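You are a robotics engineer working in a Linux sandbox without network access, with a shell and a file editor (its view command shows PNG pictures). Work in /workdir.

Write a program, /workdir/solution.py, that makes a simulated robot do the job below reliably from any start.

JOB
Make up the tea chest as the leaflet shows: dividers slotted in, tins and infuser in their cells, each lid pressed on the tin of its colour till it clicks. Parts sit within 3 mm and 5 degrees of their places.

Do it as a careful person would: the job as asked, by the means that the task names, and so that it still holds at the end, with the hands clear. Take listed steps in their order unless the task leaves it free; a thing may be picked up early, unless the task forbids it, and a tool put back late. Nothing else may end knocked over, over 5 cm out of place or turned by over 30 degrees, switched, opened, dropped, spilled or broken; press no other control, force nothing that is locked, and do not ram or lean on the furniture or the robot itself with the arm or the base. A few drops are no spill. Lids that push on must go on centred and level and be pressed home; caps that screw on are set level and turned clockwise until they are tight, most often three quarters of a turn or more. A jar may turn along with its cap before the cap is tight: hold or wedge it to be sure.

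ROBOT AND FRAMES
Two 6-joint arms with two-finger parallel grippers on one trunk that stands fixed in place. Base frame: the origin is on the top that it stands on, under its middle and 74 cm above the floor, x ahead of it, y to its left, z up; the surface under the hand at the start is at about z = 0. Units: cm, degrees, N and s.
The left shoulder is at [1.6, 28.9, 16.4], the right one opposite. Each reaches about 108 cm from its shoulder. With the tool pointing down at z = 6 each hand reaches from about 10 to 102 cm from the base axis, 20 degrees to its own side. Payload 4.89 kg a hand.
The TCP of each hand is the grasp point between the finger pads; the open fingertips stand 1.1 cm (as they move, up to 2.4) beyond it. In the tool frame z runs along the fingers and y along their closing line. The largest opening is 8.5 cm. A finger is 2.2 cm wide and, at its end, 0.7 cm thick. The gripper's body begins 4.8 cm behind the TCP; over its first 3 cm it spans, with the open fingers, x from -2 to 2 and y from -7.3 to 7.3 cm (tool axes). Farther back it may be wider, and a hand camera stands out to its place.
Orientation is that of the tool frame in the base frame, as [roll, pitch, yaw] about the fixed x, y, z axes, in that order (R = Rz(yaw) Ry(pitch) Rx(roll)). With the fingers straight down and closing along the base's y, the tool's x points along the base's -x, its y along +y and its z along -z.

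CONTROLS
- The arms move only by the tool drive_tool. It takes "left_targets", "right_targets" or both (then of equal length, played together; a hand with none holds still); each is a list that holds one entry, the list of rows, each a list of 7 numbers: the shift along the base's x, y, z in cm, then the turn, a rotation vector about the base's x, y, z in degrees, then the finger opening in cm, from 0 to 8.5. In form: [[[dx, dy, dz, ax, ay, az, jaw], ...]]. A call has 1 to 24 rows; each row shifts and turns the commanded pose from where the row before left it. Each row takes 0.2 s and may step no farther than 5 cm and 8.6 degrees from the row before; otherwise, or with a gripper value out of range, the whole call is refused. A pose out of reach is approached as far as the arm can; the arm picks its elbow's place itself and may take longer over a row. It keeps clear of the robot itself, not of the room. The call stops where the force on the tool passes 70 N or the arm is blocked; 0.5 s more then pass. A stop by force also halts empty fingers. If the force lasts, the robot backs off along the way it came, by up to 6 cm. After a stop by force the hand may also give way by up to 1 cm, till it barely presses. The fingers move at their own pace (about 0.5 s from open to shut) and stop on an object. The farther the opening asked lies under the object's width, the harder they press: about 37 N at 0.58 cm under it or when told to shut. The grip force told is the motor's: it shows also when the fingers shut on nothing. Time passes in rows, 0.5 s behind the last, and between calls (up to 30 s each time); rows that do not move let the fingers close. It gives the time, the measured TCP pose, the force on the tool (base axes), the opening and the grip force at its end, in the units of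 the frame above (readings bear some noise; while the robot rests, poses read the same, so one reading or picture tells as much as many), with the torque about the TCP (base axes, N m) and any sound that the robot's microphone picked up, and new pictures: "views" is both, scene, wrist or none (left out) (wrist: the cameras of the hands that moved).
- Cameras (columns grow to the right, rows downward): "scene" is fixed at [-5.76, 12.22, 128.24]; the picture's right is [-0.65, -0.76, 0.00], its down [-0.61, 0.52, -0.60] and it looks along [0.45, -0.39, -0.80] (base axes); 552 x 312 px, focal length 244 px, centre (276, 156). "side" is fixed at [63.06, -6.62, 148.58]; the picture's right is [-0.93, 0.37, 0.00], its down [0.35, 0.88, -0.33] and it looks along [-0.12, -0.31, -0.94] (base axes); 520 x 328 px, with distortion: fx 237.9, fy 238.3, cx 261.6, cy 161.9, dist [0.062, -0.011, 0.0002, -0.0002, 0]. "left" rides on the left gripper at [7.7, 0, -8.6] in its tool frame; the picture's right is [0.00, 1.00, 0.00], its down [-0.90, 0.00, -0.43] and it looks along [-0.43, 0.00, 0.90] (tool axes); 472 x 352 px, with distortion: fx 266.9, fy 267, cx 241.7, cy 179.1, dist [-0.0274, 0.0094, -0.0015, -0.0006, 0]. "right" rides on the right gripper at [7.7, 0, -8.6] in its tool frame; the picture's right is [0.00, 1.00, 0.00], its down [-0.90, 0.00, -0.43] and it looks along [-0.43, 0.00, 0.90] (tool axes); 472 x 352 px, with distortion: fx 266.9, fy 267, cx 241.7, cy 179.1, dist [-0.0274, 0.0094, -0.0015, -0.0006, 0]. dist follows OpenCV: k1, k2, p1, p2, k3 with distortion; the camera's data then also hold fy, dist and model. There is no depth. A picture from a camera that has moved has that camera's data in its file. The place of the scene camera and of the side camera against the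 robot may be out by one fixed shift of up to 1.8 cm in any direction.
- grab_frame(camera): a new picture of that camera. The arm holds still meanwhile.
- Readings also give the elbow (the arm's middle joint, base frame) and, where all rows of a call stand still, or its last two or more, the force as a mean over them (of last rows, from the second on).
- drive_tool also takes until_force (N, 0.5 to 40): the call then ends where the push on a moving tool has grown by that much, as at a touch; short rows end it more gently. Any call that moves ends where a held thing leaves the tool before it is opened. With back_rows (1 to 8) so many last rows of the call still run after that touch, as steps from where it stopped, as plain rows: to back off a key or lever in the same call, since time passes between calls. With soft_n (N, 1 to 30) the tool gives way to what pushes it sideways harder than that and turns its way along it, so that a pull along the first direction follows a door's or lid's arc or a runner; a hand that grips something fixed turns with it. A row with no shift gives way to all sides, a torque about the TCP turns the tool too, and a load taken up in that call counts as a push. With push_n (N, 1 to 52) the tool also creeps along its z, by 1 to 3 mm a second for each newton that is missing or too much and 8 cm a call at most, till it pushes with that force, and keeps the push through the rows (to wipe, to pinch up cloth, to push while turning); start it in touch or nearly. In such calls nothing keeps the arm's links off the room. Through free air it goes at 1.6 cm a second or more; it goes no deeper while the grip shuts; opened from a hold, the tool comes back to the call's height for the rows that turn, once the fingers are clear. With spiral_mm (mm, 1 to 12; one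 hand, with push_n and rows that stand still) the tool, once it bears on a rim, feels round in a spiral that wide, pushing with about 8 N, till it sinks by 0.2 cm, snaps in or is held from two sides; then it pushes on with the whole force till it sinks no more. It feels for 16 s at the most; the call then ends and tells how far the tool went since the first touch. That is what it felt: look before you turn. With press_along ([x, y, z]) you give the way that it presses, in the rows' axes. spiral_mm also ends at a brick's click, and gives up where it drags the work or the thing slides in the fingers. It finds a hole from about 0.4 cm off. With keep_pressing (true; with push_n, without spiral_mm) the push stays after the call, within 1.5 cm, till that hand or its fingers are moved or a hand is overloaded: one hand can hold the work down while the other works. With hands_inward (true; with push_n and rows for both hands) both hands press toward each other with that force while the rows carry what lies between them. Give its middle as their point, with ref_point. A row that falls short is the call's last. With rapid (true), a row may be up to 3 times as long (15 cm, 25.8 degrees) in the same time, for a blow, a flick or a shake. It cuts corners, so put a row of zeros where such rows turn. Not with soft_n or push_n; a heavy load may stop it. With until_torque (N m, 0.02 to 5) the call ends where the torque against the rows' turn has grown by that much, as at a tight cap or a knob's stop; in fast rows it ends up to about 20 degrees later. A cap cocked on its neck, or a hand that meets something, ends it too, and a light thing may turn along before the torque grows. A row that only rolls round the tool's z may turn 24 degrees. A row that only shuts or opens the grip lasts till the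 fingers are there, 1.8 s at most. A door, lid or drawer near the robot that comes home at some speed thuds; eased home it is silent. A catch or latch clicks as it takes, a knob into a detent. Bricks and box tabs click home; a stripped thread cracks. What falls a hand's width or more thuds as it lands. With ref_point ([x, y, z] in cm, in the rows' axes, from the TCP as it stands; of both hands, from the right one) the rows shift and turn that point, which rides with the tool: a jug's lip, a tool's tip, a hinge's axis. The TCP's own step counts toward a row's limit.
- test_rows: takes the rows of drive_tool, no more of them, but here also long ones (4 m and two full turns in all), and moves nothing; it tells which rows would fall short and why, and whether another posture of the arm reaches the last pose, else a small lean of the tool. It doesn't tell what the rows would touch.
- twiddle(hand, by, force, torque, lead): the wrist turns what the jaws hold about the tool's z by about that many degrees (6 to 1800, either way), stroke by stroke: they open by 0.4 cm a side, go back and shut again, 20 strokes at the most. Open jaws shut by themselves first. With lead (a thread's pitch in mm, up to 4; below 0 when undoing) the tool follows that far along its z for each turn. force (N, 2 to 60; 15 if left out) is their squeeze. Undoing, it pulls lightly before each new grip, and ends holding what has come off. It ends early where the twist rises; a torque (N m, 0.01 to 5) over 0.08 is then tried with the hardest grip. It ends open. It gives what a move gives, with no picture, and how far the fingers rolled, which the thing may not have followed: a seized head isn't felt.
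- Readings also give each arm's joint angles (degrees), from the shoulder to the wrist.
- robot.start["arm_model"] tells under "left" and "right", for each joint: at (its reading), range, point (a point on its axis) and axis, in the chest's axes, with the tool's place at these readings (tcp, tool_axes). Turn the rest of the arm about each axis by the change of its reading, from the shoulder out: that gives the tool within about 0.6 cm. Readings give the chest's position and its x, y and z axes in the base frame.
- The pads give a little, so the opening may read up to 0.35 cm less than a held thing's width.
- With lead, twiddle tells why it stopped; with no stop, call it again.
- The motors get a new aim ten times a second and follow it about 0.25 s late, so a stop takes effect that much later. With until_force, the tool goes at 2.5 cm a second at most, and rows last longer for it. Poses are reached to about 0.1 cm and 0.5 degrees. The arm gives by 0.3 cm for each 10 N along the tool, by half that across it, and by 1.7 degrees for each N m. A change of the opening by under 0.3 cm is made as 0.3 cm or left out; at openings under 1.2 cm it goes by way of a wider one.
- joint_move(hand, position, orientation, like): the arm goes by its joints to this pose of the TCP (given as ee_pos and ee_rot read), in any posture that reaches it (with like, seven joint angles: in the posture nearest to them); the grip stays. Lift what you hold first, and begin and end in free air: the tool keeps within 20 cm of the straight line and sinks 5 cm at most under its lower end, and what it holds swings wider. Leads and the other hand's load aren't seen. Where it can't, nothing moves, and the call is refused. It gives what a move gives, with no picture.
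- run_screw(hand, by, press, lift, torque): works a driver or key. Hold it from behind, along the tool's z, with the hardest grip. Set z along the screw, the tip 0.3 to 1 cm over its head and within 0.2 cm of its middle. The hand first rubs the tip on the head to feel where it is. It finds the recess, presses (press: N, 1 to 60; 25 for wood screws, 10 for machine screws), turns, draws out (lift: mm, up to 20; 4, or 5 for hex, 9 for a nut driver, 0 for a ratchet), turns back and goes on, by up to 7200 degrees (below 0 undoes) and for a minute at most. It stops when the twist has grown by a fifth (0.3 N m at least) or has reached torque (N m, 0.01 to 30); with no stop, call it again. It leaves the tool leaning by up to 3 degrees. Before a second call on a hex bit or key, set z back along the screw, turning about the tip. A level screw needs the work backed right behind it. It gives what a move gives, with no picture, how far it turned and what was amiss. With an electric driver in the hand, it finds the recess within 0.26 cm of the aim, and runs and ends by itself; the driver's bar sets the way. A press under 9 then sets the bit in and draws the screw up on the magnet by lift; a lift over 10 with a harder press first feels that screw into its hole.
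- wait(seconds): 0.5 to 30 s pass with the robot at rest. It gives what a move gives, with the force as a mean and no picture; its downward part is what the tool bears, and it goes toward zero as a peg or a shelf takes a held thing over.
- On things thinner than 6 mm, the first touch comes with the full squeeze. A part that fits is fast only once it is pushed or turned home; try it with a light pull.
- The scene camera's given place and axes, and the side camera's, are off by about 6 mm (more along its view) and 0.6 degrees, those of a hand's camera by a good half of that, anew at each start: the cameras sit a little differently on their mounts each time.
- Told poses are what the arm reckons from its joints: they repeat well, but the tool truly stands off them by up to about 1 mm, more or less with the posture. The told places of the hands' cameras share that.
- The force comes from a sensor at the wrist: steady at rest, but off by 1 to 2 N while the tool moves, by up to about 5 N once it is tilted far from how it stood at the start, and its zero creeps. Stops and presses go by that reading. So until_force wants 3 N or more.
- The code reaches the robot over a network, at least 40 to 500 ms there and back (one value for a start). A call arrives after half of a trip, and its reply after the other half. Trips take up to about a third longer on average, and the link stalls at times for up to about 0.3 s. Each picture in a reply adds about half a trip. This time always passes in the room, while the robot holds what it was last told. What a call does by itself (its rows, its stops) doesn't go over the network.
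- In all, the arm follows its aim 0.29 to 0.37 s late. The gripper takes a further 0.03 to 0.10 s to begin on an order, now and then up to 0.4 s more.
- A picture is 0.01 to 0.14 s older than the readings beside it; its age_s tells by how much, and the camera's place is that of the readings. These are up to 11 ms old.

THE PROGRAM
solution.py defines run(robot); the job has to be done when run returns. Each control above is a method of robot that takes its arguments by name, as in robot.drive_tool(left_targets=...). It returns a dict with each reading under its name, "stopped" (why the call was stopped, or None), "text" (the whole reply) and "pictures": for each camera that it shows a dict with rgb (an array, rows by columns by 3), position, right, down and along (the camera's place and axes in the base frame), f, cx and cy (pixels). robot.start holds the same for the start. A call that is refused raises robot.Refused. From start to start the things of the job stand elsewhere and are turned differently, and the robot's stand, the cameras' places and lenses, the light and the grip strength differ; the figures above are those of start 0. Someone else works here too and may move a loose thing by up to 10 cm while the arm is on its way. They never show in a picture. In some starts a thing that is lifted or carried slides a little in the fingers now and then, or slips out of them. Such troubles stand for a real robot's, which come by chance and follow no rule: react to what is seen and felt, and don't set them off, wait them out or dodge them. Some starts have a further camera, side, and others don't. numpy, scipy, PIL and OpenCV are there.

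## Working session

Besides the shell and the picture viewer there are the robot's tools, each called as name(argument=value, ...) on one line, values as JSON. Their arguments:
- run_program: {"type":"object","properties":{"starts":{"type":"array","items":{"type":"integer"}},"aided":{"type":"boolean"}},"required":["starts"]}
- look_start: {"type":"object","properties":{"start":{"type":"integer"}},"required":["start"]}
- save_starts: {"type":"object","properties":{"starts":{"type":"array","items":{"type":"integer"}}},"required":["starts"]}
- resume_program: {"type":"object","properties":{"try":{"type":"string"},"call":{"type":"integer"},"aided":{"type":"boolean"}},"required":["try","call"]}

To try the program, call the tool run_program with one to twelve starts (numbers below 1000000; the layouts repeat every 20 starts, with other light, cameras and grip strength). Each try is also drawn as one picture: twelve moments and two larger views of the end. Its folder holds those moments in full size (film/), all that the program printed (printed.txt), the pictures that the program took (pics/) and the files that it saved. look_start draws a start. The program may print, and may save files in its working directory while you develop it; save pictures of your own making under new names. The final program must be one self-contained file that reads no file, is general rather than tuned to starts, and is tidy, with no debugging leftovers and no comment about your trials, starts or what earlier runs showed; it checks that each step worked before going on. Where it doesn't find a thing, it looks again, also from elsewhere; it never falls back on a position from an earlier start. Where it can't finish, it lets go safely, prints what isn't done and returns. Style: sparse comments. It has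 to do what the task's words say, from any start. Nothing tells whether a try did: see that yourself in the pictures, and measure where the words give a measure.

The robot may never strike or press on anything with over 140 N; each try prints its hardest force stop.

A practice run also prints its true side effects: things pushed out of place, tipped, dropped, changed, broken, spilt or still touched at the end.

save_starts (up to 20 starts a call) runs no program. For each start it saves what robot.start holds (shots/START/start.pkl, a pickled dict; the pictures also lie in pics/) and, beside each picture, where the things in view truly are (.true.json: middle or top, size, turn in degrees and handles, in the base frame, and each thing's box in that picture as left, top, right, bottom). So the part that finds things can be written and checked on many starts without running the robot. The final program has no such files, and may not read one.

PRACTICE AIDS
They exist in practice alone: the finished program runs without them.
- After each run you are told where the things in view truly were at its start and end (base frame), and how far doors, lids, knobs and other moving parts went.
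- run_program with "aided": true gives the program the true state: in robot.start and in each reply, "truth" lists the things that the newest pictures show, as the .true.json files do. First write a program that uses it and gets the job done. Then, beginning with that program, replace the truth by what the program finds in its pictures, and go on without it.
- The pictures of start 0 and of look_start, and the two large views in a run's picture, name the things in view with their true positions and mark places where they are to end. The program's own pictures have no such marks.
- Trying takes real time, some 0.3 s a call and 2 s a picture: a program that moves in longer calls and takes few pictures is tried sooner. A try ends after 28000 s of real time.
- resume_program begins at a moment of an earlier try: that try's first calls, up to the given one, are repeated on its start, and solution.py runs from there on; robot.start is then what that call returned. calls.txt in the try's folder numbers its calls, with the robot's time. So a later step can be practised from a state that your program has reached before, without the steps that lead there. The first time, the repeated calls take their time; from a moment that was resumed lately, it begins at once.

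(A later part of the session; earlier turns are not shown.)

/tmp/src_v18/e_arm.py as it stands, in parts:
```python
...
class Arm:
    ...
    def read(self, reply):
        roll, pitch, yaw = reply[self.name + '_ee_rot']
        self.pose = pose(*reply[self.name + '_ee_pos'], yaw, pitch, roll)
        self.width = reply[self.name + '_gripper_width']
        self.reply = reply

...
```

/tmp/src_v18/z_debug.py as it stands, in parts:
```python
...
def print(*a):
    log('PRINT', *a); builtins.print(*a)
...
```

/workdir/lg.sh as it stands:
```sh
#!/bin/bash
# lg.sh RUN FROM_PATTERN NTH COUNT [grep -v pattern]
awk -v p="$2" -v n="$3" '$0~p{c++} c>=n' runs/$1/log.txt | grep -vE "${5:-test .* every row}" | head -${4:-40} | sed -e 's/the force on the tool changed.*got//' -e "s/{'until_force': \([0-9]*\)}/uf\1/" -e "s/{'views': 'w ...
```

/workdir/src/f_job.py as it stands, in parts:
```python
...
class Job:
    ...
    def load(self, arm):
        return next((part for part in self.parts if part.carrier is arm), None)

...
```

run_program(starts=[2,11,12,13,14,16], aided=true)

```text
start 2: the program ran to its end; ended at 1133 s after 497 calls; force stops 0; side effects: none; picture: runs/023_start2/film.png
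truly, at the start (base frame, cm): wooden tea chest middle [33.4, 0.5, 2.4], turned 94.0 degrees; long divider middle [43.6, -24.0, 2.8], turned -82.0 degrees; short divider middle [32.7, -25.5, 2.8], turned -82.0 degrees; short divider middle [38.1, -24.8, 2.8], turned -82.0 degrees; red tea tin middle [24.5, 18.9, 5.8], turned -85.0 degrees; blue tea tin middle [32.6, 29.6, 5.8], turned -85.0 degrees; green tea tin middle [42.4, 20.5, 5.8], turned -85.0 degrees; yellow tea tin middle [33.5, 19.7, 5.8], turned -85.0 degrees; purple tea tin middle [23.6, 28.8, 5.8], turned -85.0 degrees; tea infuser middle [41.6, 30.4, 5.5], turned -85.0 degrees; red tin lid middle [28.6, -33.7, 2.8], turned -82.0 degrees; blue tin lid middle [21.0, -23.3, 2.8], turned -82.0 degrees; green tin lid middle [26.5, -18.8, 2.8], turned -82.0 degrees; yellow tin lid middle [22.1, -30.9, 2.8], turned -82.0 degrees; purple tin lid middle [27.5, -26.3, 2.8], turned -82.0 degrees; tea chest leaflet middle [64.6, -8.1, 13.3], turned -92.0 degrees
truly, at the end (base frame, cm): wooden tea chest middle [33.4, 0.5, 2.4], turned 94.0 degrees; long divider middle [33.4, 0.5, 2.8], turned 93.0 degrees; short divider middle [33.5, -2.5, 2.8], turned 4.0 degrees; short divider middle [33.2, 3.5, 2.8], turned 4.0 degrees; red tea tin middle [30.8, -5.7, 4.6], turned -176.0 degrees; blue tea tin middle [30.3, 0.4, 4.6], turned -177.0 degrees; green tea tin middle [30.0, 6.3, 4.6], turned -176.0 degrees; yellow tea tin middle [36.8, -5.4, 4.6], turned -86.0 degrees; purple tea tin middle [36.0, 6.8, 4.6], turned 4.0 degrees; tea infuser middle [36.4, 0.7, 4.3], turned -126.0 degrees; red tin lid middle [30.8, -5.7, 8.2], turned -33.0 degrees; blue tin lid middle [30.3, 0.4, 8.2], turned -48.0 degrees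; green tin lid middle [30.0, 6.3, 8.2], turned -60.0 degrees; yellow tin lid middle [36.8, -5.4, 8.2], turned -77.0 degrees; purple tin lid middle [36.0, 6.8, 8.2], turned -33.0 degrees; divider board middle [32.7, -25.5, 1.0], turned -82.0 degrees
long divider: it did not go in
short divider: it did not go in
short divider: it did not go in
red tin: it did not go in
The tea chest is made up.

start 11: the program ran to its end; ended at 926 s after 450 calls; force stops 0; side effects: none; picture: runs/023_start11/film.png
truly, at the start (base frame, cm): wooden tea chest middle [33.4, -8.2, 2.4], turned 173.0 degrees; long divider middle [43.4, -33.8, 2.8], turned -79.0 degrees; short divider middle [32.6, -35.9, 2.8], turned -79.0 degrees; short divider middle [38.0, -34.9, 2.8], turned -79.0 degrees; red tea tin middle [23.3, 13.0, 5.8], turned -79.0 degrees; blue tea tin middle [30.3, 24.4, 5.8], turned -79.0 degrees; green tea tin middle [41.0, 16.3, 5.8], turned -79.0 degrees; yellow tea tin middle [32.1, 14.6, 5.8], turned -79.0 degrees; purple tea tin middle [21.5, 22.8, 5.8], turned -79.0 degrees; tea infuser middle [39.2, 26.1, 5.5], turned -79.0 degrees; red tin lid middle [29.0, -44.3, 2.8], turned -79.0 degrees; blue tin lid middle [20.9, -34.4, 2.8], turned -79.0 degrees; green tin lid middle [26.1, -29.6, 2.8], turned -79.0 degrees; yellow tin lid middle [22.4, -41.9, 2.8], turned -79.0 degrees; purple tin lid middle [27.5, -37.0, 2.8], turned -79.0 degrees; tea chest leaflet middle [58.9, 4.3, 13.3], turned -88.0 degrees
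truly, at the end (base frame, cm): wooden tea chest middle [33.4, -8.2, 2.4], turned 173.0 degrees; long divider middle [33.4, -8.2, 2.8], turned -7.0 degrees; short divider middle [30.3, -7.8, 2.8], turned 83.0 degrees; short divider middle [36.4, -8.6, 2.8], turned 83.0 degrees; red tea tin middle [39.1, -12.0, 4.6], turned -7.0 degrees; blue tea tin middle [33.1, -11.2, 4.6], turned -97.0 degrees; green tea tin middle [27.0, -10.5, 4.6], turned -97.0 degrees; yellow tea tin middle [39.8, -5.9, 4.6], turned 173.0 degrees; purple tea tin middle [27.7, -4.3, 4.6], turned 174.0 degrees; tea infuser middle [33.8, -5.2, 4.3], turned -38.0 degrees; red tin lid middle [39.1, -12.0, 8.2], turned -10.0 degrees; blue tin lid middle [33.1, -11.2, 8.2], turned -71.0 degrees; green tin lid middle [27.0, -10.5, 8.2], turned -41.0 degrees; yellow tin lid middle [39.8, -5.9, 8.2], turned -41.0 degrees; purple tin lid middle [27.7, -4.3, 8.2], turned -10.0 degrees; divider board middle [32.6, -35.9, 1.0], turned -79.0 degrees
blue tin: the fingers met something
The tea chest is made up.

start 12: the program ran to its end; ended at 836 s after 426 calls; force stops 0; side effects: none; picture: runs/023_start12/film.png
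truly, at the start (base frame, cm): wooden tea chest middle [32.1, -16.3, 2.4], turned -163.0 degrees; long divider middle [42.7, -38.9, 2.8], turned -82.0 degrees; short divider middle [31.8, -40.5, 2.8], turned -82.0 degrees; short divider middle [37.2, -39.7, 2.8], turned -82.0 degrees; red tea tin middle [24.6, 11.8, 5.8], turned -77.0 degrees; blue tea tin middle [31.2, 23.5, 5.8], turned -77.0 degrees; green tea tin middle [42.2, 15.8, 5.8], turned -77.0 degrees; yellow tea tin middle [33.4, 13.8, 5.8], turned -77.0 degrees; purple tea tin middle [22.4, 21.5, 5.8], turned -77.0 degrees; tea infuser middle [39.9, 25.5, 5.5], turned -77.0 degrees; red tin lid middle [27.7, -48.6, 2.8], turned -82.0 degrees; blue tin lid middle [20.1, -38.3, 2.8], turned -82.0 degrees; green tin lid middle [25.5, -33.8, 2.8], turned -82.0 degrees; yellow tin lid middle [21.2, -45.9, 2.8], turned -82.0 degrees; purple tin lid middle [26.6, -41.2, 2.8], turned -82.0 degrees; tea tin board middle [32.3, 18.6, 1.0], turned -77.0 degrees
truly, at the end (base frame, cm): wooden tea chest middle [32.1, -16.3, 2.4], turned -163.0 degrees; long divider middle [32.0, -16.3, 2.8], turned 17.0 degrees; short divider middle [29.1, -17.2, 2.8], turned 106.0 degrees; short divider middle [35.0, -15.5, 2.8], turned 107.0 degrees; red tea tin middle [38.9, -17.5, 4.6], turned -73.0 degrees; blue tea tin middle [32.9, -19.3, 4.6], turned -73.0 degrees; green tea tin middle [27.0, -21.0, 4.6], turned 106.0 degrees; yellow tea tin middle [37.1, -11.6, 4.6], turned -164.0 degrees; purple tea tin middle [25.4, -15.2, 4.6], turned -164.0 degrees; tea infuser middle [31.2, -13.4, 4.3], turned -105.0 degrees; red tin lid middle [38.9, -17.5, 8.2], turned -5.0 degrees; blue tin lid middle [32.9, -19.3, 8.2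], turned -65.0 degrees; green tin lid middle [27.0, -21.0, 8.2], turned -64.0 degrees; yellow tin lid middle [37.1, -11.6, 8.3], turned -20.0 degrees; purple tin lid middle [25.4, -15.2, 8.2], turned -50.0 degrees; divider board middle [31.8, -40.5, 1.0], turned -82.0 degrees
The tea chest is made up.

start 13: the program ran to its end; ended at 2582 s after 1249 calls; force stops 0; side effects: none; picture: runs/023_start13/film.png
truly, at the start (base frame, cm): wooden tea chest middle [31.9, -3.7, 2.4], turned 25.0 degrees; long divider middle [46.3, -28.5, 2.8], turned -93.0 degrees; short divider middle [35.3, -27.9, 2.8], turned -93.0 degrees; short divider middle [40.8, -28.2, 2.8], turned -93.0 degrees; red tea tin middle [21.6, 22.0, 5.8], turned -107.0 degrees; blue tea tin middle [33.2, 28.9, 5.8], turned -107.0 degrees; green tea tin middle [38.8, 16.6, 5.8], turned -107.0 degrees; yellow tea tin middle [30.2, 19.3, 5.8], turned -107.0 degrees; purple tea tin middle [24.6, 31.6, 5.8], turned -107.0 degrees; tea infuser middle [41.8, 26.2, 5.5], turned -107.0 degrees; red tin lid middle [29.7, -35.1, 2.8], turned -93.0 degrees; blue tin lid middle [24.4, -23.4, 2.8], turned -93.0 degrees; green tin lid middle [30.6, -20.1, 2.8], turned -93.0 degrees; yellow tin lid middle [23.9, -31.0, 2.8], turned -93.0 degrees; purple tin lid middle [30.1, -27.6, 2.8], turned -93.0 degrees; tea chest leaflet middle [64.7, 7.6, 13.3], turned -96.0 degrees
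truly, at the end (base frame, cm): wooden tea chest middle [31.9, -3.7, 2.4], turned 25.0 degrees; long divider middle [31.9, -3.7, 2.8], turned -155.0 degrees; short divider middle [29.1, -5.0, 2.8], turned -65.0 degrees; short divider middle [34.7, -2.4, 2.8], turned -65.0 degrees; red tea tin middle [25.1, -3.4, 4.6], turned -155.0 degrees; blue tea tin middle [30.6, -0.9, 4.6], turned -65.0 degrees; green tea tin middle [36.2, 1.6, 4.6], turned -65.0 degrees; yellow tea tin middle [27.6, -9.0, 4.6], turned -155.0 degrees; purple tea tin middle [38.7, -3.8, 4.6], turned -156.0 degrees; tea infuser middle [82.3, 51.5, 2.6], turned -171.0 degrees; red tin lid middle [25.1, -3.4, 8.2], turned -38.0 degrees; blue tin lid middle [30.6, -0.9, 8.2], turned -68.0 degrees; green tin lid middle [36.2, 1.6, 8.2], turned -68.0 degrees; yellow tin lid middle [27.6, -9.0, 8.2], turned -39.0 degrees; purple tin lid middle [38.7, -3.8, 8.2], turned -39.0 degrees; divider board middle [35.3, -27.9, 1.0], turned -93.0 degrees
yellow lid: it did not go in
infuser: stopped in row 6 (left hand): the held thing left the tool; the commanded pose is now the measured one
infuser: the infuser is not to be seen
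infuser: the infuser is not to be seen
infuser: the infuser is not to be seen
infuser: the infuser is not to be seen
infuser: the infuser is not to be seen
infuser: the infuser is not to be seen
infuser: the infuser is not to be seen
infuser: the infuser is not to be seen
infuser: the infuser is not to be seen
infuser: the infuser is not to be seen
infuser: the infuser is not to be seen
infuser: the infuser is not to be seen
infuser: the infuser is not to be seen
infuser: given up
Not in place: infuser

start 14: the program ran to its end; ended at 862 s after 413 calls; force stops 0; side effects: none; picture: runs/023_start14/film.png
truly, at the start (base frame, cm): wooden tea chest middle [33.6, -8.4, 2.4], turned -172.0 degrees; long divider middle [43.2, -43.6, 2.8], turned -110.0 degrees; short divider middle [32.8, -39.8, 2.8], turned -110.0 degrees; short divider middle [38.0, -41.7, 2.8], turned -110.0 degrees; red tea tin middle [25.5, 14.0, 5.8], turned -94.0 degrees; blue tea tin middle [35.2, 23.3, 5.8], turned -94.0 degrees; green tea tin middle [43.4, 12.7, 5.8], turned -94.0 degrees; yellow tea tin middle [34.5, 13.3, 5.8], turned -94.0 degrees; purple tea tin middle [26.2, 24.0, 5.8], turned -94.0 degrees; tea infuser middle [44.2, 22.7, 5.5], turned -94.0 degrees; red tin lid middle [25.4, -45.1, 2.8], turned -110.0 degrees; blue tin lid middle [23.6, -32.4, 2.8], turned -110.0 degrees; green tin lid middle [30.5, -31.0, 2.8], turned -110.0 degrees; yellow tin lid middle [21.0, -39.6, 2.8], turned -110.0 degrees; purple tin lid middle [27.9, -38.1, 2.8], turned -110.0 degrees; tea chest leaflet middle [65.7, -6.5, 13.3], turned -78.0 degrees
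truly, at the end (base frame, cm): wooden tea chest middle [33.6, -8.3, 2.4], turned -172.0 degrees; long divider middle [33.6, -8.3, 2.8], turned 8.0 degrees; short divider middle [36.7, -7.9, 2.8], turned 98.0 degrees; short divider middle [30.6, -8.7, 2.8], turned 98.0 degrees; red tea tin middle [40.0, -10.5, 4.6], turned -172.0 degrees; blue tea tin middle [34.1, -11.4, 4.6], turned -82.0 degrees; green tea tin middle [27.9, -12.2, 4.6], turned -83.0 degrees; yellow tea tin middle [39.3, -4.5, 4.6], turned -173.0 degrees; purple tea tin middle [27.1, -6.2, 4.6], turned -172.0 degrees; tea infuser middle [33.2, -5.3, 4.3], turned -116.0 degrees; red tin lid middle [40.0, -10.5, 8.2], turned -72.0 degrees; blue tin lid middle [34.1, -11.4, 8.2], turned -103.0 degrees; green tin lid middle [27.9, -12.2, 8.2], turned -73.0 degrees; yellow tin lid middle [39.3, -4.5, 8.2], turned -72.0 degrees; purple tin lid middle [27.1, -6.2, 8.2], turned -42.0 degrees; divider board middle [32.8, -39.8, 1.0], turned -110.0 degrees
The tea chest is made up.

start 16: the program ran to its end; ended at 914 s after 440 calls; force stops 0; side effects: none; picture: runs/023_start16/film.png
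truly, at the start (base frame, cm): wooden tea chest middle [29.9, -0.9, 2.4], turned -16.0 degrees; long divider middle [45.7, -26.4, 2.8], turned -93.0 degrees; short divider middle [34.7, -25.9, 2.8], turned -93.0 degrees; short divider middle [40.2, -26.2, 2.8], turned -93.0 degrees; red tea tin middle [24.8, 21.0, 5.8], turned -92.0 degrees; blue tea tin middle [34.1, 30.7, 5.8], turned -92.0 degrees; green tea tin middle [42.8, 20.5, 5.8], turned -92.0 degrees; yellow tea tin middle [33.8, 20.7, 5.8], turned -92.0 degrees; purple tea tin middle [25.1, 31.0, 5.8], turned -92.0 degrees; tea infuser middle [43.1, 30.5, 5.5], turned -92.0 degrees; red tin lid middle [29.2, -33.1, 2.8], turned -93.0 degrees; blue tin lid middle [23.7, -21.6, 2.8], turned -93.0 degrees; green tin lid middle [29.9, -18.1, 2.8], turned -93.0 degrees; yellow tin lid middle [23.3, -29.1, 2.8], turned -93.0 degrees; purple tin lid middle [29.5, -25.6, 2.8], turned -93.0 degrees; tea chest leaflet middle [62.4, -10.0, 13.3], turned -89.0 degrees
truly, at the end (base frame, cm): wooden tea chest middle [29.9, -0.9, 2.4], turned -16.0 degrees; long divider middle [29.9, -0.8, 2.8], turned 164.0 degrees; short divider middle [27.0, 0.0, 2.8], turned -106.0 degrees; short divider middle [32.9, -1.7, 2.8], turned -106.0 degrees; red tea tin middle [24.9, 3.8, 4.6], turned -106.0 degrees; blue tea tin middle [30.8, 2.1, 4.6], turned -106.0 degrees; green tea tin middle [36.6, 0.3, 4.6], turned -106.0 degrees; yellow tea tin middle [23.3, -2.0, 4.6], turned 163.0 degrees; purple tea tin middle [35.1, -5.5, 4.6], turned 74.0 degrees; tea infuser middle [29.0, -3.8, 4.3], turned -153.0 degrees; red tin lid middle [24.9, 3.8, 8.2], turned -20.0 degrees; blue tin lid middle [30.8, 2.1, 8.2], turned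 -64.0 degrees; green tin lid middle [36.6, 0.3, 8.2], turned -64.0 degrees; yellow tin lid middle [23.3, -2.0, 8.2], turned -50.0 degrees; purple tin lid middle [35.1, -5.5, 8.2], turned -64.0 degrees; divider board middle [34.7, -25.9, 1.0], turned -93.0 degrees
long divider: it did not go in
red lid: it did not go in
The tea chest is made up.
```

```bash
cd /workdir; ./lg.sh 023_start13 'PICK infuser' 1 26; echo; ./lg.sh 023_start12 'PICK yellow lid' 1 50 | tail -24 | head -18
```

```text
PICK infuser
 #380 t872 r 20 [ -2.64 -46.27 8.67] -> [ 35.93 -50.05 25.94 -0.1 0. -0.1 ] w 1.2 g 0.1 F [0.4, 0.7, 0.6] 
 #382 t876 l 13 [ 5.83 -23.82 -10.68] -> [41.72 26.09 15.27 -0.1 0.3 0.1 ] w 7.8 g 0.0 F [-0.3, -0.2, 1.6] 
 #383 t877 l 2 [0. 0. 0.] pic -> [41.71 26.11 15.28 -0.1 0.3 0.1 ] w 7.8 g 0.0 F [-0.3, -0.2, 1.4] 
 view 71
 fit Infuser [71] [41.82 26.11 2. 0. 0. 0. ] d [ 0.04 -0.06 -0. 0. 0. 0. ] share 0.68 seen 85
 fit Infuser [71] [41.49 26.05 2. 0. 0. 0. ] d [-0.29 -0.12 -0. 0. 0. 0. ] share 0.52 seen 85
 #384 t879 l 5 [ 0.08 -0. -0.47] -> [41.79 26.16 14.87 -0.1 0.3 0.1 ] w 6.72 g 0.0 F [-0.1, -0.1, 1.6] 
 #385 t882 l 11 [ 0.02 -0.03 -5.03] uf6 -> [41.85 26.15 9.81 -0.1 0.3 0.1 ] w 6.72 g 0.2 F [-0.3, -0.4, 1.8] 
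 #386 t884 l 3 [0. 0. 0.] -> [41.82 26.14 9.83 -0.1 -0.2 0.2 ] w 5.16 g 30.0 F [-0.4, -0.1, 4.5] 
 #387 t885 l 2 [0. 0. 0.] pic -> [41.83 26.14 9.83 -0.1 -0.2 0.2 ] w 5.16 g 29.6 F [-0.8, -0.3, 4.8] 
 view 72 ([-0.03, 0.04, -0. ]), 'tilt', 0, [2.0, 9.0])
 fit Infuser [72] [41.83 26.15 2. -0.1 0. 0.2 ] d [-0. -0.01 -0. -0. 0. -0. ] share 0.63 seen 70
 fit Infuser [72] [41.78 26.14 2.05 -0.1 0. 0.2 ] d [-0.05 -0.01 0.05 -0. 0. 0. ] share 0.63 seen 69
 fit Infuser [72] [42.12 26.14 1.38 -0.1 0. 0.2 ] d [ 0.29 -0.02 -0.62 -0. 0. 0. ] share 0.58 seen 72
 APPARENT infuser held [ 0.01 -0.01 -0.08 0.63]
 #388 t887 l 4 [0. 0. 1.6] uf14 -> [41.79 26.14 11.42 -0.1 -0.1 0.2 ] w 5.16 g 29.8 F [-0.3, -0.4, 0.8] 
PUT infuser
 #390 t889 l 22 [ -8.69 -32.56 7.09] -> [41.76 26.13 17.99 -0.1 -0.1 0. ] w 4.47 g 0.0 F [-0.2, -0.3, 0.8] STOP 6 (left hand): the held thing left the tool; the commanded pose is now the mea
 TILTED {'name': 'tea infuser', 'centre': [40.6, 34.8, 3.9], 'size': [5.3, 5.3, 7.0], 'yaw': 159.0, 'tilt': 115, 'foot_top_z': [-0.9, 8.6]}
PRINT infuser: STOP 6 (left hand): the held thing left the tool; the commanded pose is now the measured one
RECOVER infuser
 #391 t890 l 3 [0. 0. 0.] -> [41.76 26.13 17.99 -0.1 0. 0. ] w 4.47 g 0.1 F [-0.4, -0.1, 0.9] 
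 TILTED {'name': 'tea infuser', 'centre': [58.8, 44.5, 2.6], 'size': [5.3, 5.3, 7.0], 'yaw': 22.0, 'tilt': 89, 'foot_top_z': [-1.2, 6.4]}
 TILTED {'name': 'tea infuser', 'centre': [62.8, 46.1, 2.6], 'size': [5.3, 5.3, 7.0], 'yaw': 23.0, 'tilt': 89, 'foot_top_z': [-1.2, 6.4]}
 #393 t894 l 10 [-8.82 3.87 14.95] -> [32.98 30.04 32.98 -0. 25.1 0.1 ] w 8.49 g 0.0 F [0.1, 0.1, 1.0] 

 view 62 ([ 0. , -0.06, 0.07]), 'tilt', 0, [10.6, 12.1])
 fit Tin [62] [ 37.09 -11.6 0.75 -73.49 0. 0. ] d [0.06 0.08 0. 0. 0. 0.03] share 0.78 seen 122
 fit Tin [62] [ 37.09 -11.6 0.75 -73.5 0. 0. ] d [0.06 0.08 0. 0. 0. 0.01] share 0.79 seen 122
 fit Lid [62] [40.08 -8.43 10.46 61.34 -0.15 0.16] d [-0.02 0.01 -0.13 -0. -0. 0. ] share 0.79 seen 63
 fit Lid [62] [40.07 -8.43 10.46 61.34 -0.15 0.16] d [-0.02 0.01 -0.13 -0. -0. 0. ] share 0.80 seen 63
 APPARENT yellow lid held [0.04 0.02 0.12 0.8 ]
 #362 t711 r 6 [-3.04 -3.19 0. ] -> [ 37.62 -11.05 13.36 46.3 18. 0.2 ] w 4.08 g 24.3 F [0.4, 0.4, 0.7] 
 #363 t712 r 3 [ 0.01 0.03 -1.14] uf5 -> [ 37.6 -10.96 12.25 46.4 18. 0.2 ] w 4.08 g 24.0 F [0.3, -0.4, 1.4] 
 #364 t714 r 6 [ 0. 0. -0.85] -> [ 37.58 -10.98 11.36 46.3 18.2 -0.3 ] w 4.08 g 24.3 F [0.6, -0.3, 1.4] 
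 #365 t716 r 6 [ 0.03 -0.01 0.01] -> [ 37.6 -11.02 11.37 46.7 18.2 -0.3 ] w 4.08 g 23.9 F [0.0, 0.1, 1.3] 
 #366 t718 r 6 [ 0.01 0.03 -0. ] -> [ 37.67 -10.93 11.4 46.3 18.2 -0.3 ] w 4.08 g 23.9 F [0.3, -0.1, 1.2] 
 #367 t720 r 6 [-0.03 -0.04 -0.02] -> [ 37.61 -11.03 11.39 46.5 18.1 -0.3 ] w 4.08 g 24.5 F [0.7, 0.3, 1.2] 
 settled in 4 miss [[0.005, 0.042, -0.021], [0.011, 0.039, -0.016]] [ 0.2 0.21 -0.1 ]
 #368 t722 r 8 [ 0. 0. -0.9] uf4 -> [ 37.59 -11.03 10.51 46.5 18.1 -0.3 ] w 4.08 g 24.2 F [0.6, -0.3, 1.1] 
 #369 t724 r 12 [ 0. 0. -0.84] uf4 -> [ 37.61 -11.01 10.31 46.5 18.1 -0.2 ] w 4.08 g 24.3 F [0.2, -0.3, 2.0] STOP 7 (right hand): 
 #370 t726 r 3 [0. 0. 0.] -> [ 37.61 -11.01 10.31 46.5 18.1 -0.2 ] w 4.48 g 0.3 F [0.1, -0.3, 1.4] HEARD snap
 #371 t728 r 6 [0. 0. 6.] -> [ 37.61 -11.04 16.26 46.5 18.1 -0.2 ] w 4.48 g 0.1 F [0.0, -0.3, 0.7] 
 #372 t729 r 2 [0. 0. 0.] pic -> [ 37.61 -11.04 16.26 46.5 18.1 -0.2 ] w 7.08 g 0.0 F [0.7, -0.2, 0.9] 
```

View /workdir/runs/023_start13/film.png

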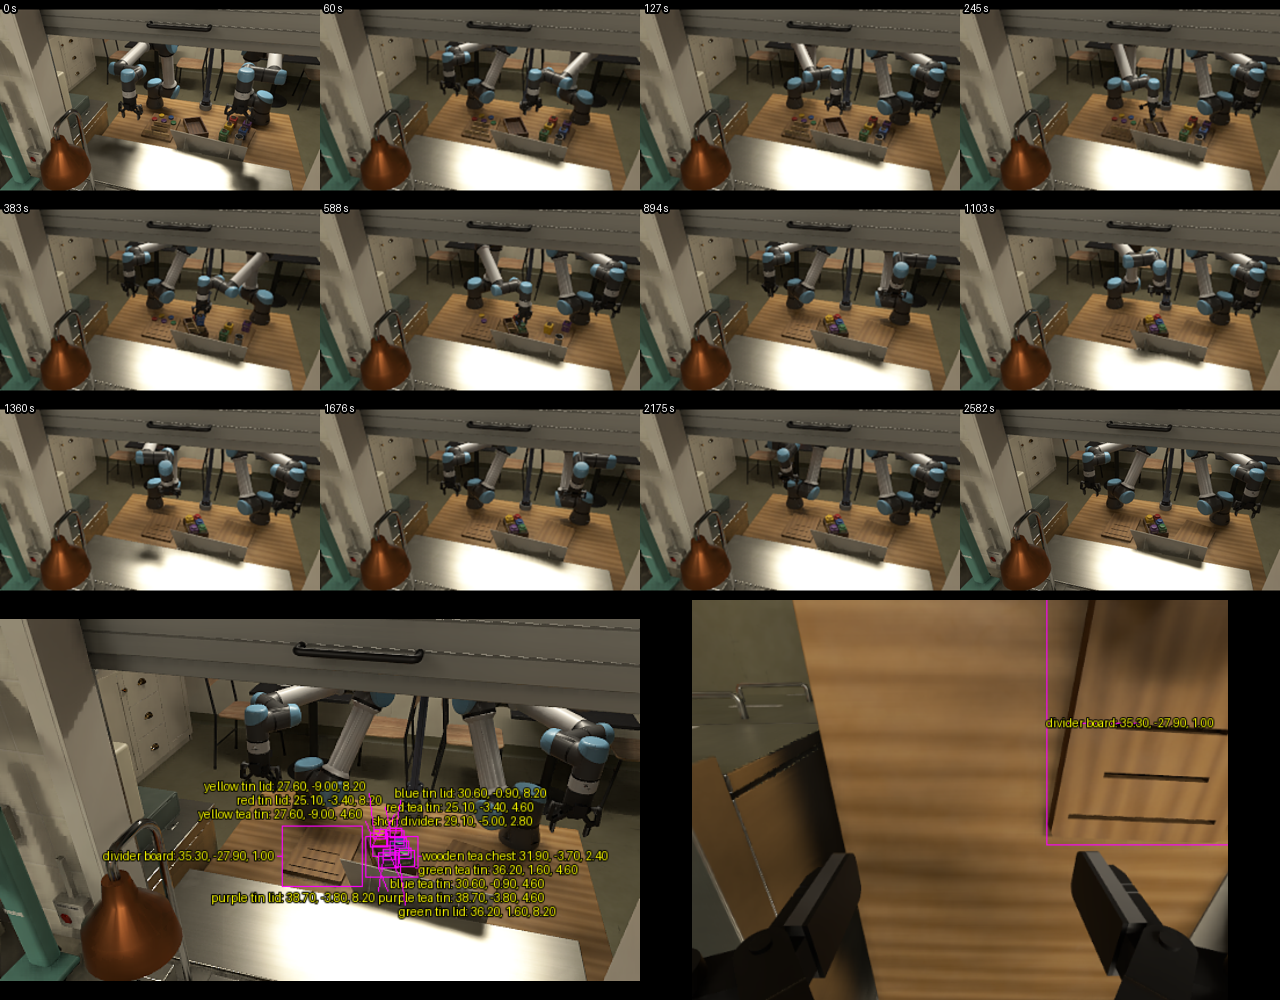

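```bash
cd /workdir && cat > solution.py <<'EOF'
JAW = 5.15
def run(robot):
    def go(rows, **k):
        d = robot.drive_tool(left_targets=[rows], **k)
        t = [(x['centre'], x['tilt']) for x in d.get('truth') or [] if 'infuser' in x['name']]
        print(d['left_ee_pos'], d['left_wrist_force'], d['left_gripper_width'], d['left_grasp_force'], d.get('heard'), (d['stopped'] or '')[:50], t)
        return d
    go([[0,0,0,0,0,0,JAW]]*3)
    go([[0,0,0,0,0,0,JAW]]*2, views='wrist')
    go([[0,0,0.4,0,0,0,JAW]]*4, until_force=14)
    go([[0,0,z,0,0,0,JAW] for z in (0.5,1.2,1.8,1.8,1.2,0.6)] + [[-0.2,-0.8,0,0,0,0,JAW],[-0.5,-1.9,0,0,0,0,JAW]] + [[-0.7,-2.7,0,0,0,0,JAW]]*3, views='wrist')
    for i in range(2):
        go([[0,0,0,0,0,0,JAW]]*5, views='both')
EOF
```

```text
(no output)
```

resume_program(try="023_start13", call=385, aided=true)

```text
start 13: the program ran to its end; ended at 895 s after 6 calls; force stops 0; side effects: none; picture: runs/024_start13/film.png
truly, at the start (base frame, cm): wooden tea chest middle [31.9, -3.7, 2.4], turned 25.0 degrees; long divider middle [46.3, -28.5, 2.8], turned -93.0 degrees; short divider middle [35.3, -27.9, 2.8], turned -93.0 degrees; short divider middle [40.8, -28.2, 2.8], turned -93.0 degrees; red tea tin middle [21.6, 22.0, 5.8], turned -107.0 degrees; blue tea tin middle [33.2, 28.9, 5.8], turned -107.0 degrees; green tea tin middle [38.8, 16.6, 5.8], turned -107.0 degrees; yellow tea tin middle [30.2, 19.3, 5.8], turned -107.0 degrees; purple tea tin middle [24.6, 31.6, 5.8], turned -107.0 degrees; tea infuser middle [41.8, 26.2, 5.5], turned -107.0 degrees; red tin lid middle [29.7, -35.1, 2.8], turned -93.0 degrees; blue tin lid middle [24.4, -23.4, 2.8], turned -93.0 degrees; green tin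 lid middle [30.6, -20.1, 2.8], turned -93.0 degrees; yellow tin lid middle [23.9, -31.0, 2.8], turned -93.0 degrees; purple tin lid middle [30.1, -27.6, 2.8], turned -93.0 degrees; tea chest leaflet middle [64.7, 7.6, 13.3], turned -96.0 degrees
truly, at the end (base frame, cm): wooden tea chest middle [31.9, -3.7, 2.4], turned 25.0 degrees; long divider middle [31.9, -3.7, 2.8], turned -155.0 degrees; short divider middle [29.1, -5.0, 2.8], turned -65.0 degrees; short divider middle [34.7, -2.4, 2.8], turned -65.0 degrees; red tea tin middle [25.1, -3.4, 4.6], turned -155.0 degrees; blue tea tin middle [30.6, -0.9, 4.6], turned -65.0 degrees; green tea tin middle [36.2, 1.6, 4.6], turned -65.0 degrees; yellow tea tin middle [27.6, -9.0, 4.6], turned -155.0 degrees; purple tea tin middle [38.7, -3.8, 4.6], turned -156.0 degrees; tea infuser middle [41.8, 26.2, 5.5], turned -107.0 degrees; red tin lid middle [25.1, -3.4, 8.2], turned -38.0 degrees; blue tin lid middle [30.6, -0.9, 8.2], turned -68.0 degrees; green tin lid middle [36.2, 1.6, 8.2], turned -68.0 degrees; yellow tin lid middle [27.6, -9.0, 8.2], turned -39.0 degrees; purple tin lid middle [38.7, -3.8, 8.2], turned -39.0 degrees; tea tin board middle [31.7, 24.1, 1.0], turned -107.0 degrees
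[41.83, 26.15, 9.83] [-0.1, -0.2, 1.7] 5.19 0.1 None  [([41.8, 26.2, 5.5], 0)]
[41.83, 26.15, 9.83] [-0.7, -0.4, 1.9] 5.19 0.0 None  [([41.8, 26.2, 5.5], 0)]
[41.77, 26.16, 11.4] [-0.5, -0.5, 0.8] 5.19 0.0 None  [([41.8, 26.2, 5.5], 0)]
[38.97, 15.34, 18.46] [-0.4, 0.0, 1.4] 5.19 0.0 None  [([41.8, 26.2, 5.5], 0)]
[38.99, 15.39, 18.46] [-0.4, -0.1, 1.1] 5.19 0.1 None  [([41.8, 26.2, 5.5], 0)]
[38.99, 15.39, 18.46] [-0.5, 0.3, 1.4] 5.19 0.0 None  [([41.8, 26.2, 5.5], 0)]
```

```bash
cd /workdir && sed -i 's/^JAW = 5.15/JAW = 5.0/' solution.py && head -3 solution.py
```

```text
JAW = 5.0
def run(robot):
    def go(rows, **k):
```

resume_program(try="023_start13", call=385, aided=true)

```text
start 13: the program ran to its end; ended at 894 s after 6 calls; force stops 0; side effects: none; picture: runs/025_start13/film.png
truly, at the start (base frame, cm): wooden tea chest middle [31.9, -3.7, 2.4], turned 25.0 degrees; long divider middle [46.3, -28.5, 2.8], turned -93.0 degrees; short divider middle [35.3, -27.9, 2.8], turned -93.0 degrees; short divider middle [40.8, -28.2, 2.8], turned -93.0 degrees; red tea tin middle [21.6, 22.0, 5.8], turned -107.0 degrees; blue tea tin middle [33.2, 28.9, 5.8], turned -107.0 degrees; green tea tin middle [38.8, 16.6, 5.8], turned -107.0 degrees; yellow tea tin middle [30.2, 19.3, 5.8], turned -107.0 degrees; purple tea tin middle [24.6, 31.6, 5.8], turned -107.0 degrees; tea infuser middle [41.8, 26.2, 5.5], turned -107.0 degrees; red tin lid middle [29.7, -35.1, 2.8], turned -93.0 degrees; blue tin lid middle [24.4, -23.4, 2.8], turned -93.0 degrees; green tin lid middle [30.6, -20.1, 2.8], turned -93.0 degrees; yellow tin lid middle [23.9, -31.0, 2.8], turned -93.0 degrees; purple tin lid middle [30.1, -27.6, 2.8], turned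 -93.0 degrees; tea chest leaflet middle [64.7, 7.6, 13.3], turned -96.0 degrees
truly, at the end (base frame, cm): wooden tea chest middle [31.9, -3.7, 2.4], turned 25.0 degrees; short divider middle [29.1, -5.0, 2.8], turned -65.0 degrees; short divider middle [34.7, -2.4, 2.8], turned -65.0 degrees; red tea tin middle [25.1, -3.4, 4.6], turned -155.0 degrees; blue tea tin middle [30.6, -0.9, 4.6], turned -65.0 degrees; green tea tin middle [36.2, 1.6, 4.6], turned -65.0 degrees; yellow tea tin middle [27.6, -9.0, 4.6], turned -155.0 degrees; purple tea tin middle [38.7, -3.8, 4.6], turned -156.0 degrees; tea infuser middle [42.3, 17.2, 4.6], turned -171.0 degrees; red tin lid middle [25.1, -3.4, 8.2], turned -38.0 degrees; blue tin lid middle [30.6, -0.9, 8.2], turned -68.0 degrees; green tin lid middle [36.2, 1.6, 8.2], turned -68.0 degrees; yellow tin lid middle [27.6, -9.0, 8.2], turned -39.0 degrees; purple tin lid middle [38.7, -3.8, 8.2], turned -39.0 degrees; tea tin board middle [31.7, 24.1, 1.0], turned -107.0 degrees; tea chest leaflet middle [64.7, 7.6, 13.3], turned -96.0 degrees
[41.83, 26.14, 9.86] [-0.1, -0.4, 2.2] 5.16 18.8 None  [([41.8, 26.2, 5.5], 0)]
[41.83, 26.14, 9.86] [-0.3, -0.2, 2.0] 5.16 18.7 None  [([41.8, 26.2, 5.5], 0)]
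[41.78, 26.15, 11.42] [-0.4, -0.3, 0.6] 5.16 18.5 None  [([41.7, 26.2, 7.1], 0)]
[41.29, 24.11, 18.51] [-0.3, 0.2, 1.3] 5.01 0.1 None stopped in row 8 (left hand): the held thing left  [([42.3, 17.2, 4.6], 89)]
[41.3, 24.11, 18.51] [-0.4, 0.3, 1.1] 5.01 0.0 None  [([42.3, 17.2, 4.6], 89)]
[41.3, 24.11, 18.51] [-0.3, 0.0, 1.1] 5.01 0.1 None  [([42.3, 17.2, 4.6], 89)]
```

```bash
cd /workdir && grep -h -A1 "view [0-9]* ('truth-belief" runs/0{17,23}_*/log.txt >/dev/null; for d in runs/017_* runs/023_*; do awk '/PICK infuser/{f=1} f&&/ w 5\.[0-4][0-9]* g [1-9][0-9]/{match($0,/ w [0-9.]+ g [0-9.]+/); printf "%s;", substr($0,RSTART,RLENGTH); f=0}' $d/log.txt; done; echo
cat > rb.py <<'EOF'
"""rb.py RUN VIEW 'python statements' : solution.py that restores the beliefs at that view and then runs the statements."""
import sys,pickle,glob,numpy as np
run,idx,body=sys.argv[1],int(sys.argv[2]),sys.argv[3]
o=pickle.load(open(f'runs/{run}/views.pkl','rb'))
mounts={x['arm']:x['mount'].tolist() for x in o[:idx+1]}
world=[(n,T.tolist(),c) for n,T,c in o[idx]['world']]
first=next(x['world'] for x in o if all(w[1] is not None for w in x['world']))
stands=[T.tolist() for n,T,c in first]
st=int(run.split('start')[1])%20
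am=pickle.load(open(f'shots/{st}/start.pkl','rb'))['arm_model']
am={k:{'point':[list(map(float,am[k]['point'][0]))]} for k in ('left','right')}
src=''.join(open(f).read() for f in sorted(glob.glob('src/[a-z]_*.py')))
src+=f'''
def _run(robot):
    robot.start = dict(robot.start, arm_model={am})
    job = Job(robot)
    left, right = job.arms
    for a in job.arms:
        a.mount = np.array({mounts}[a.name]); a.jaw = a.width
    named = {{t.name: t for t in job.things + job.arms}}
    for t, (n, T, c), S in zip(job.things, {world}, {stands}):
        t.carrier = named.get(c); t.pose = np.array(T); t.done = c is not None and not t.held; t.origin = t.stand = np.array(S)
    job.front = 48
'''+''.join('    '+l+'\n' for l in body.split('\n'))
open('solution.py','w').write(src)
EOF
python rb.py 023_start13 71 "p = job.parts[-1]; left.jaw = 8.5
job.overview()
c = np.array([42.3, 17.2, 4.6])
for yaw, lean, d in ((0,25,38),(0,25,24),(60,-10,26),(-60,-10,26),(120,-10,26),(-120,-10,26)):
    job.look_from(left, [viewpoint(c, d, yaw, lean)])"; tail -2 runs/025_start13/calls.txt
```

```text
 w 5.29 g 35.6; w 5.18 g 28.9; w 5.25 g 29.3; w 5.24 g 29.8; w 5.28 g 33.0; w 5.28 g 26.8; w 5.28 g 27.3; w 5.19 g 21.9; w 5.16 g 18.0; w 5.16 g 30.0; w 5.19 g 29.2; w 5.26 g 33.7; w 5.29 g 32.6;
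390 891.5 s drive_tool
391 893.6 s drive_tool
```

resume_program(try="025_start13", call=391, aided=true)

```text
start 13: the program ran to its end; ended at 980 s after 40 calls; force stops 0; side effects: none; picture: runs/026_start13/film.png
truly, at the start (base frame, cm): wooden tea chest middle [31.9, -3.7, 2.4], turned 25.0 degrees; long divider middle [46.3, -28.5, 2.8], turned -93.0 degrees; short divider middle [35.3, -27.9, 2.8], turned -93.0 degrees; short divider middle [40.8, -28.2, 2.8], turned -93.0 degrees; red tea tin middle [21.6, 22.0, 5.8], turned -107.0 degrees; blue tea tin middle [33.2, 28.9, 5.8], turned -107.0 degrees; green tea tin middle [38.8, 16.6, 5.8], turned -107.0 degrees; yellow tea tin middle [30.2, 19.3, 5.8], turned -107.0 degrees; purple tea tin middle [24.6, 31.6, 5.8], turned -107.0 degrees; tea infuser middle [41.8, 26.2, 5.5], turned -107.0 degrees; red tin lid middle [29.7, -35.1, 2.8], turned -93.0 degrees; blue tin lid middle [24.4, -23.4, 2.8], turned -93.0 degrees; green tin lid middle [30.6, -20.1, 2.8], turned -93.0 degrees; yellow tin lid middle [23.9, -31.0, 2.8], turned -93.0 degrees; purple tin lid middle [30.1, -27.6, 2.8], turned -93.0 degrees; tea chest leaflet middle [64.7, 7.6, 13.3], turned -96.0 degrees
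truly, at the end (base frame, cm): wooden tea chest middle [31.9, -3.7, 2.4], turned 25.0 degrees; short divider middle [29.1, -5.0, 2.8], turned -65.0 degrees; short divider middle [34.7, -2.4, 2.8], turned -65.0 degrees; red tea tin middle [25.1, -3.4, 4.6], turned -155.0 degrees; blue tea tin middle [30.6, -0.9, 4.6], turned -65.0 degrees; green tea tin middle [36.2, 1.6, 4.6], turned -65.0 degrees; yellow tea tin middle [27.6, -9.0, 4.6], turned -155.0 degrees; purple tea tin middle [38.7, -3.8, 4.6], turned -156.0 degrees; tea infuser middle [38.9, 15.4, 5.5], turned -100.0 degrees; red tin lid middle [25.1, -3.4, 8.2], turned -38.0 degrees; blue tin lid middle [30.6, -0.9, 8.2], turned -68.0 degrees; green tin lid middle [36.2, 1.6, 8.2], turned -68.0 degrees; yellow tin lid middle [27.6, -9.0, 8.2], turned -39.0 degrees; purple tin lid middle [38.7, -3.8, 8.2], turned -39.0 degrees; tea tin board middle [31.7, 24.1, 1.0], turned -107.0 degrees; tea chest leaflet middle [64.7, 7.6, 13.3], turned -96.0 degrees
```

```bash
cd /workdir; head -8 runs/026_start13/log.txt | cut -c1-220; tail -8 runs/025_start13/calls.txt; sed -n 384,394p runs/026_start13/calls.txt; python - <<'EOF'
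import pickle
o=pickle.load(open('/workdir/runs/026_start13/views.pkl','rb'))
for i,x in enumerate(o): print(i,x['arm'],[(t['centre'],t['tilt']) for t in x['truth'] or [] if 'infuser' in t['name']])
EOF
```

```text
  #1 test left every row is in reach
  #2 t898 l 12 [-6.05 14.68 14.41]  -> [33.03 30.04 32.92 -0.   24.8  -0.2 ] w 8.49 g 0.0 F [0.0, -0.1, 1.0] M [0.05, -0.11, -0.05]  HEARD thud
  #3 t900 l 2 [0. 0. 0.] {'views': 'wrist'} -> [33.02 30.04 32.91 -0.   24.8  -0.2 ] w 8.49 g 0.1 F [-0.2, -0.2, 0.9] M [0.05, -0.14, -0.05]  
  view 0
  #4 test left every row is in reach
  #5 t903 l 11 [  4.94 -18.03   0.01]  -> [37.89 11.99 32.9   0.1  24.9  -0.  ] w 8.49 g 0.1 F [-0.2, 0.6, 1.2] M [-0.05, -0.15, 0.01]  
  #6 t904 l 2 [0. 0. 0.] {'views': 'wrist'} -> [37.9  12.   32.91  0.1  24.8  -0.  ] w 8.49 g 0.0 F [-0.2, 0.5, 1.4] M [-0.03, -0.17, 0.0]  
  view 1
384 879.0 s drive_tool
385 882.0 s drive_tool
386 884.0 s drive_tool
387 885.3 s drive_tool
388 887.1 s drive_tool
389 889.5 s drive_tool
390 891.5 s drive_tool
391 893.6 s drive_tool
384 879.0 s drive_tool
385 882.0 s drive_tool
386 884.0 s drive_tool
387 885.3 s drive_tool
388 887.1 s drive_tool
389 890.2 s drive_tool
390 892.3 s drive_tool
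391 894.4 s drive_tool
392 895.1 s test_rows
393 898.3 s drive_tool
394 899.6 s drive_tool
0 left [([38.9, 15.4, 5.5], 0)]
1 left [([38.9, 15.4, 5.5], 0)]
2 left [([38.9, 15.4, 5.5], 0)]
3 right [([38.9, 15.4, 5.5], 0)]
4 right [([38.9, 15.4, 5.5], 0)]
5 right [([38.9, 15.4, 5.5], 0)]
6 left [([38.9, 15.4, 5.5], 0)]
7 left [([38.9, 15.4, 5.5], 0)]
8 left [([38.9, 15.4, 5.5], 0)]
9 left [([38.9, 15.4, 5.5], 0)]
10 left [([38.9, 15.4, 5.5], 0)]
11 left [([38.9, 15.4, 5.5], 0)]
```

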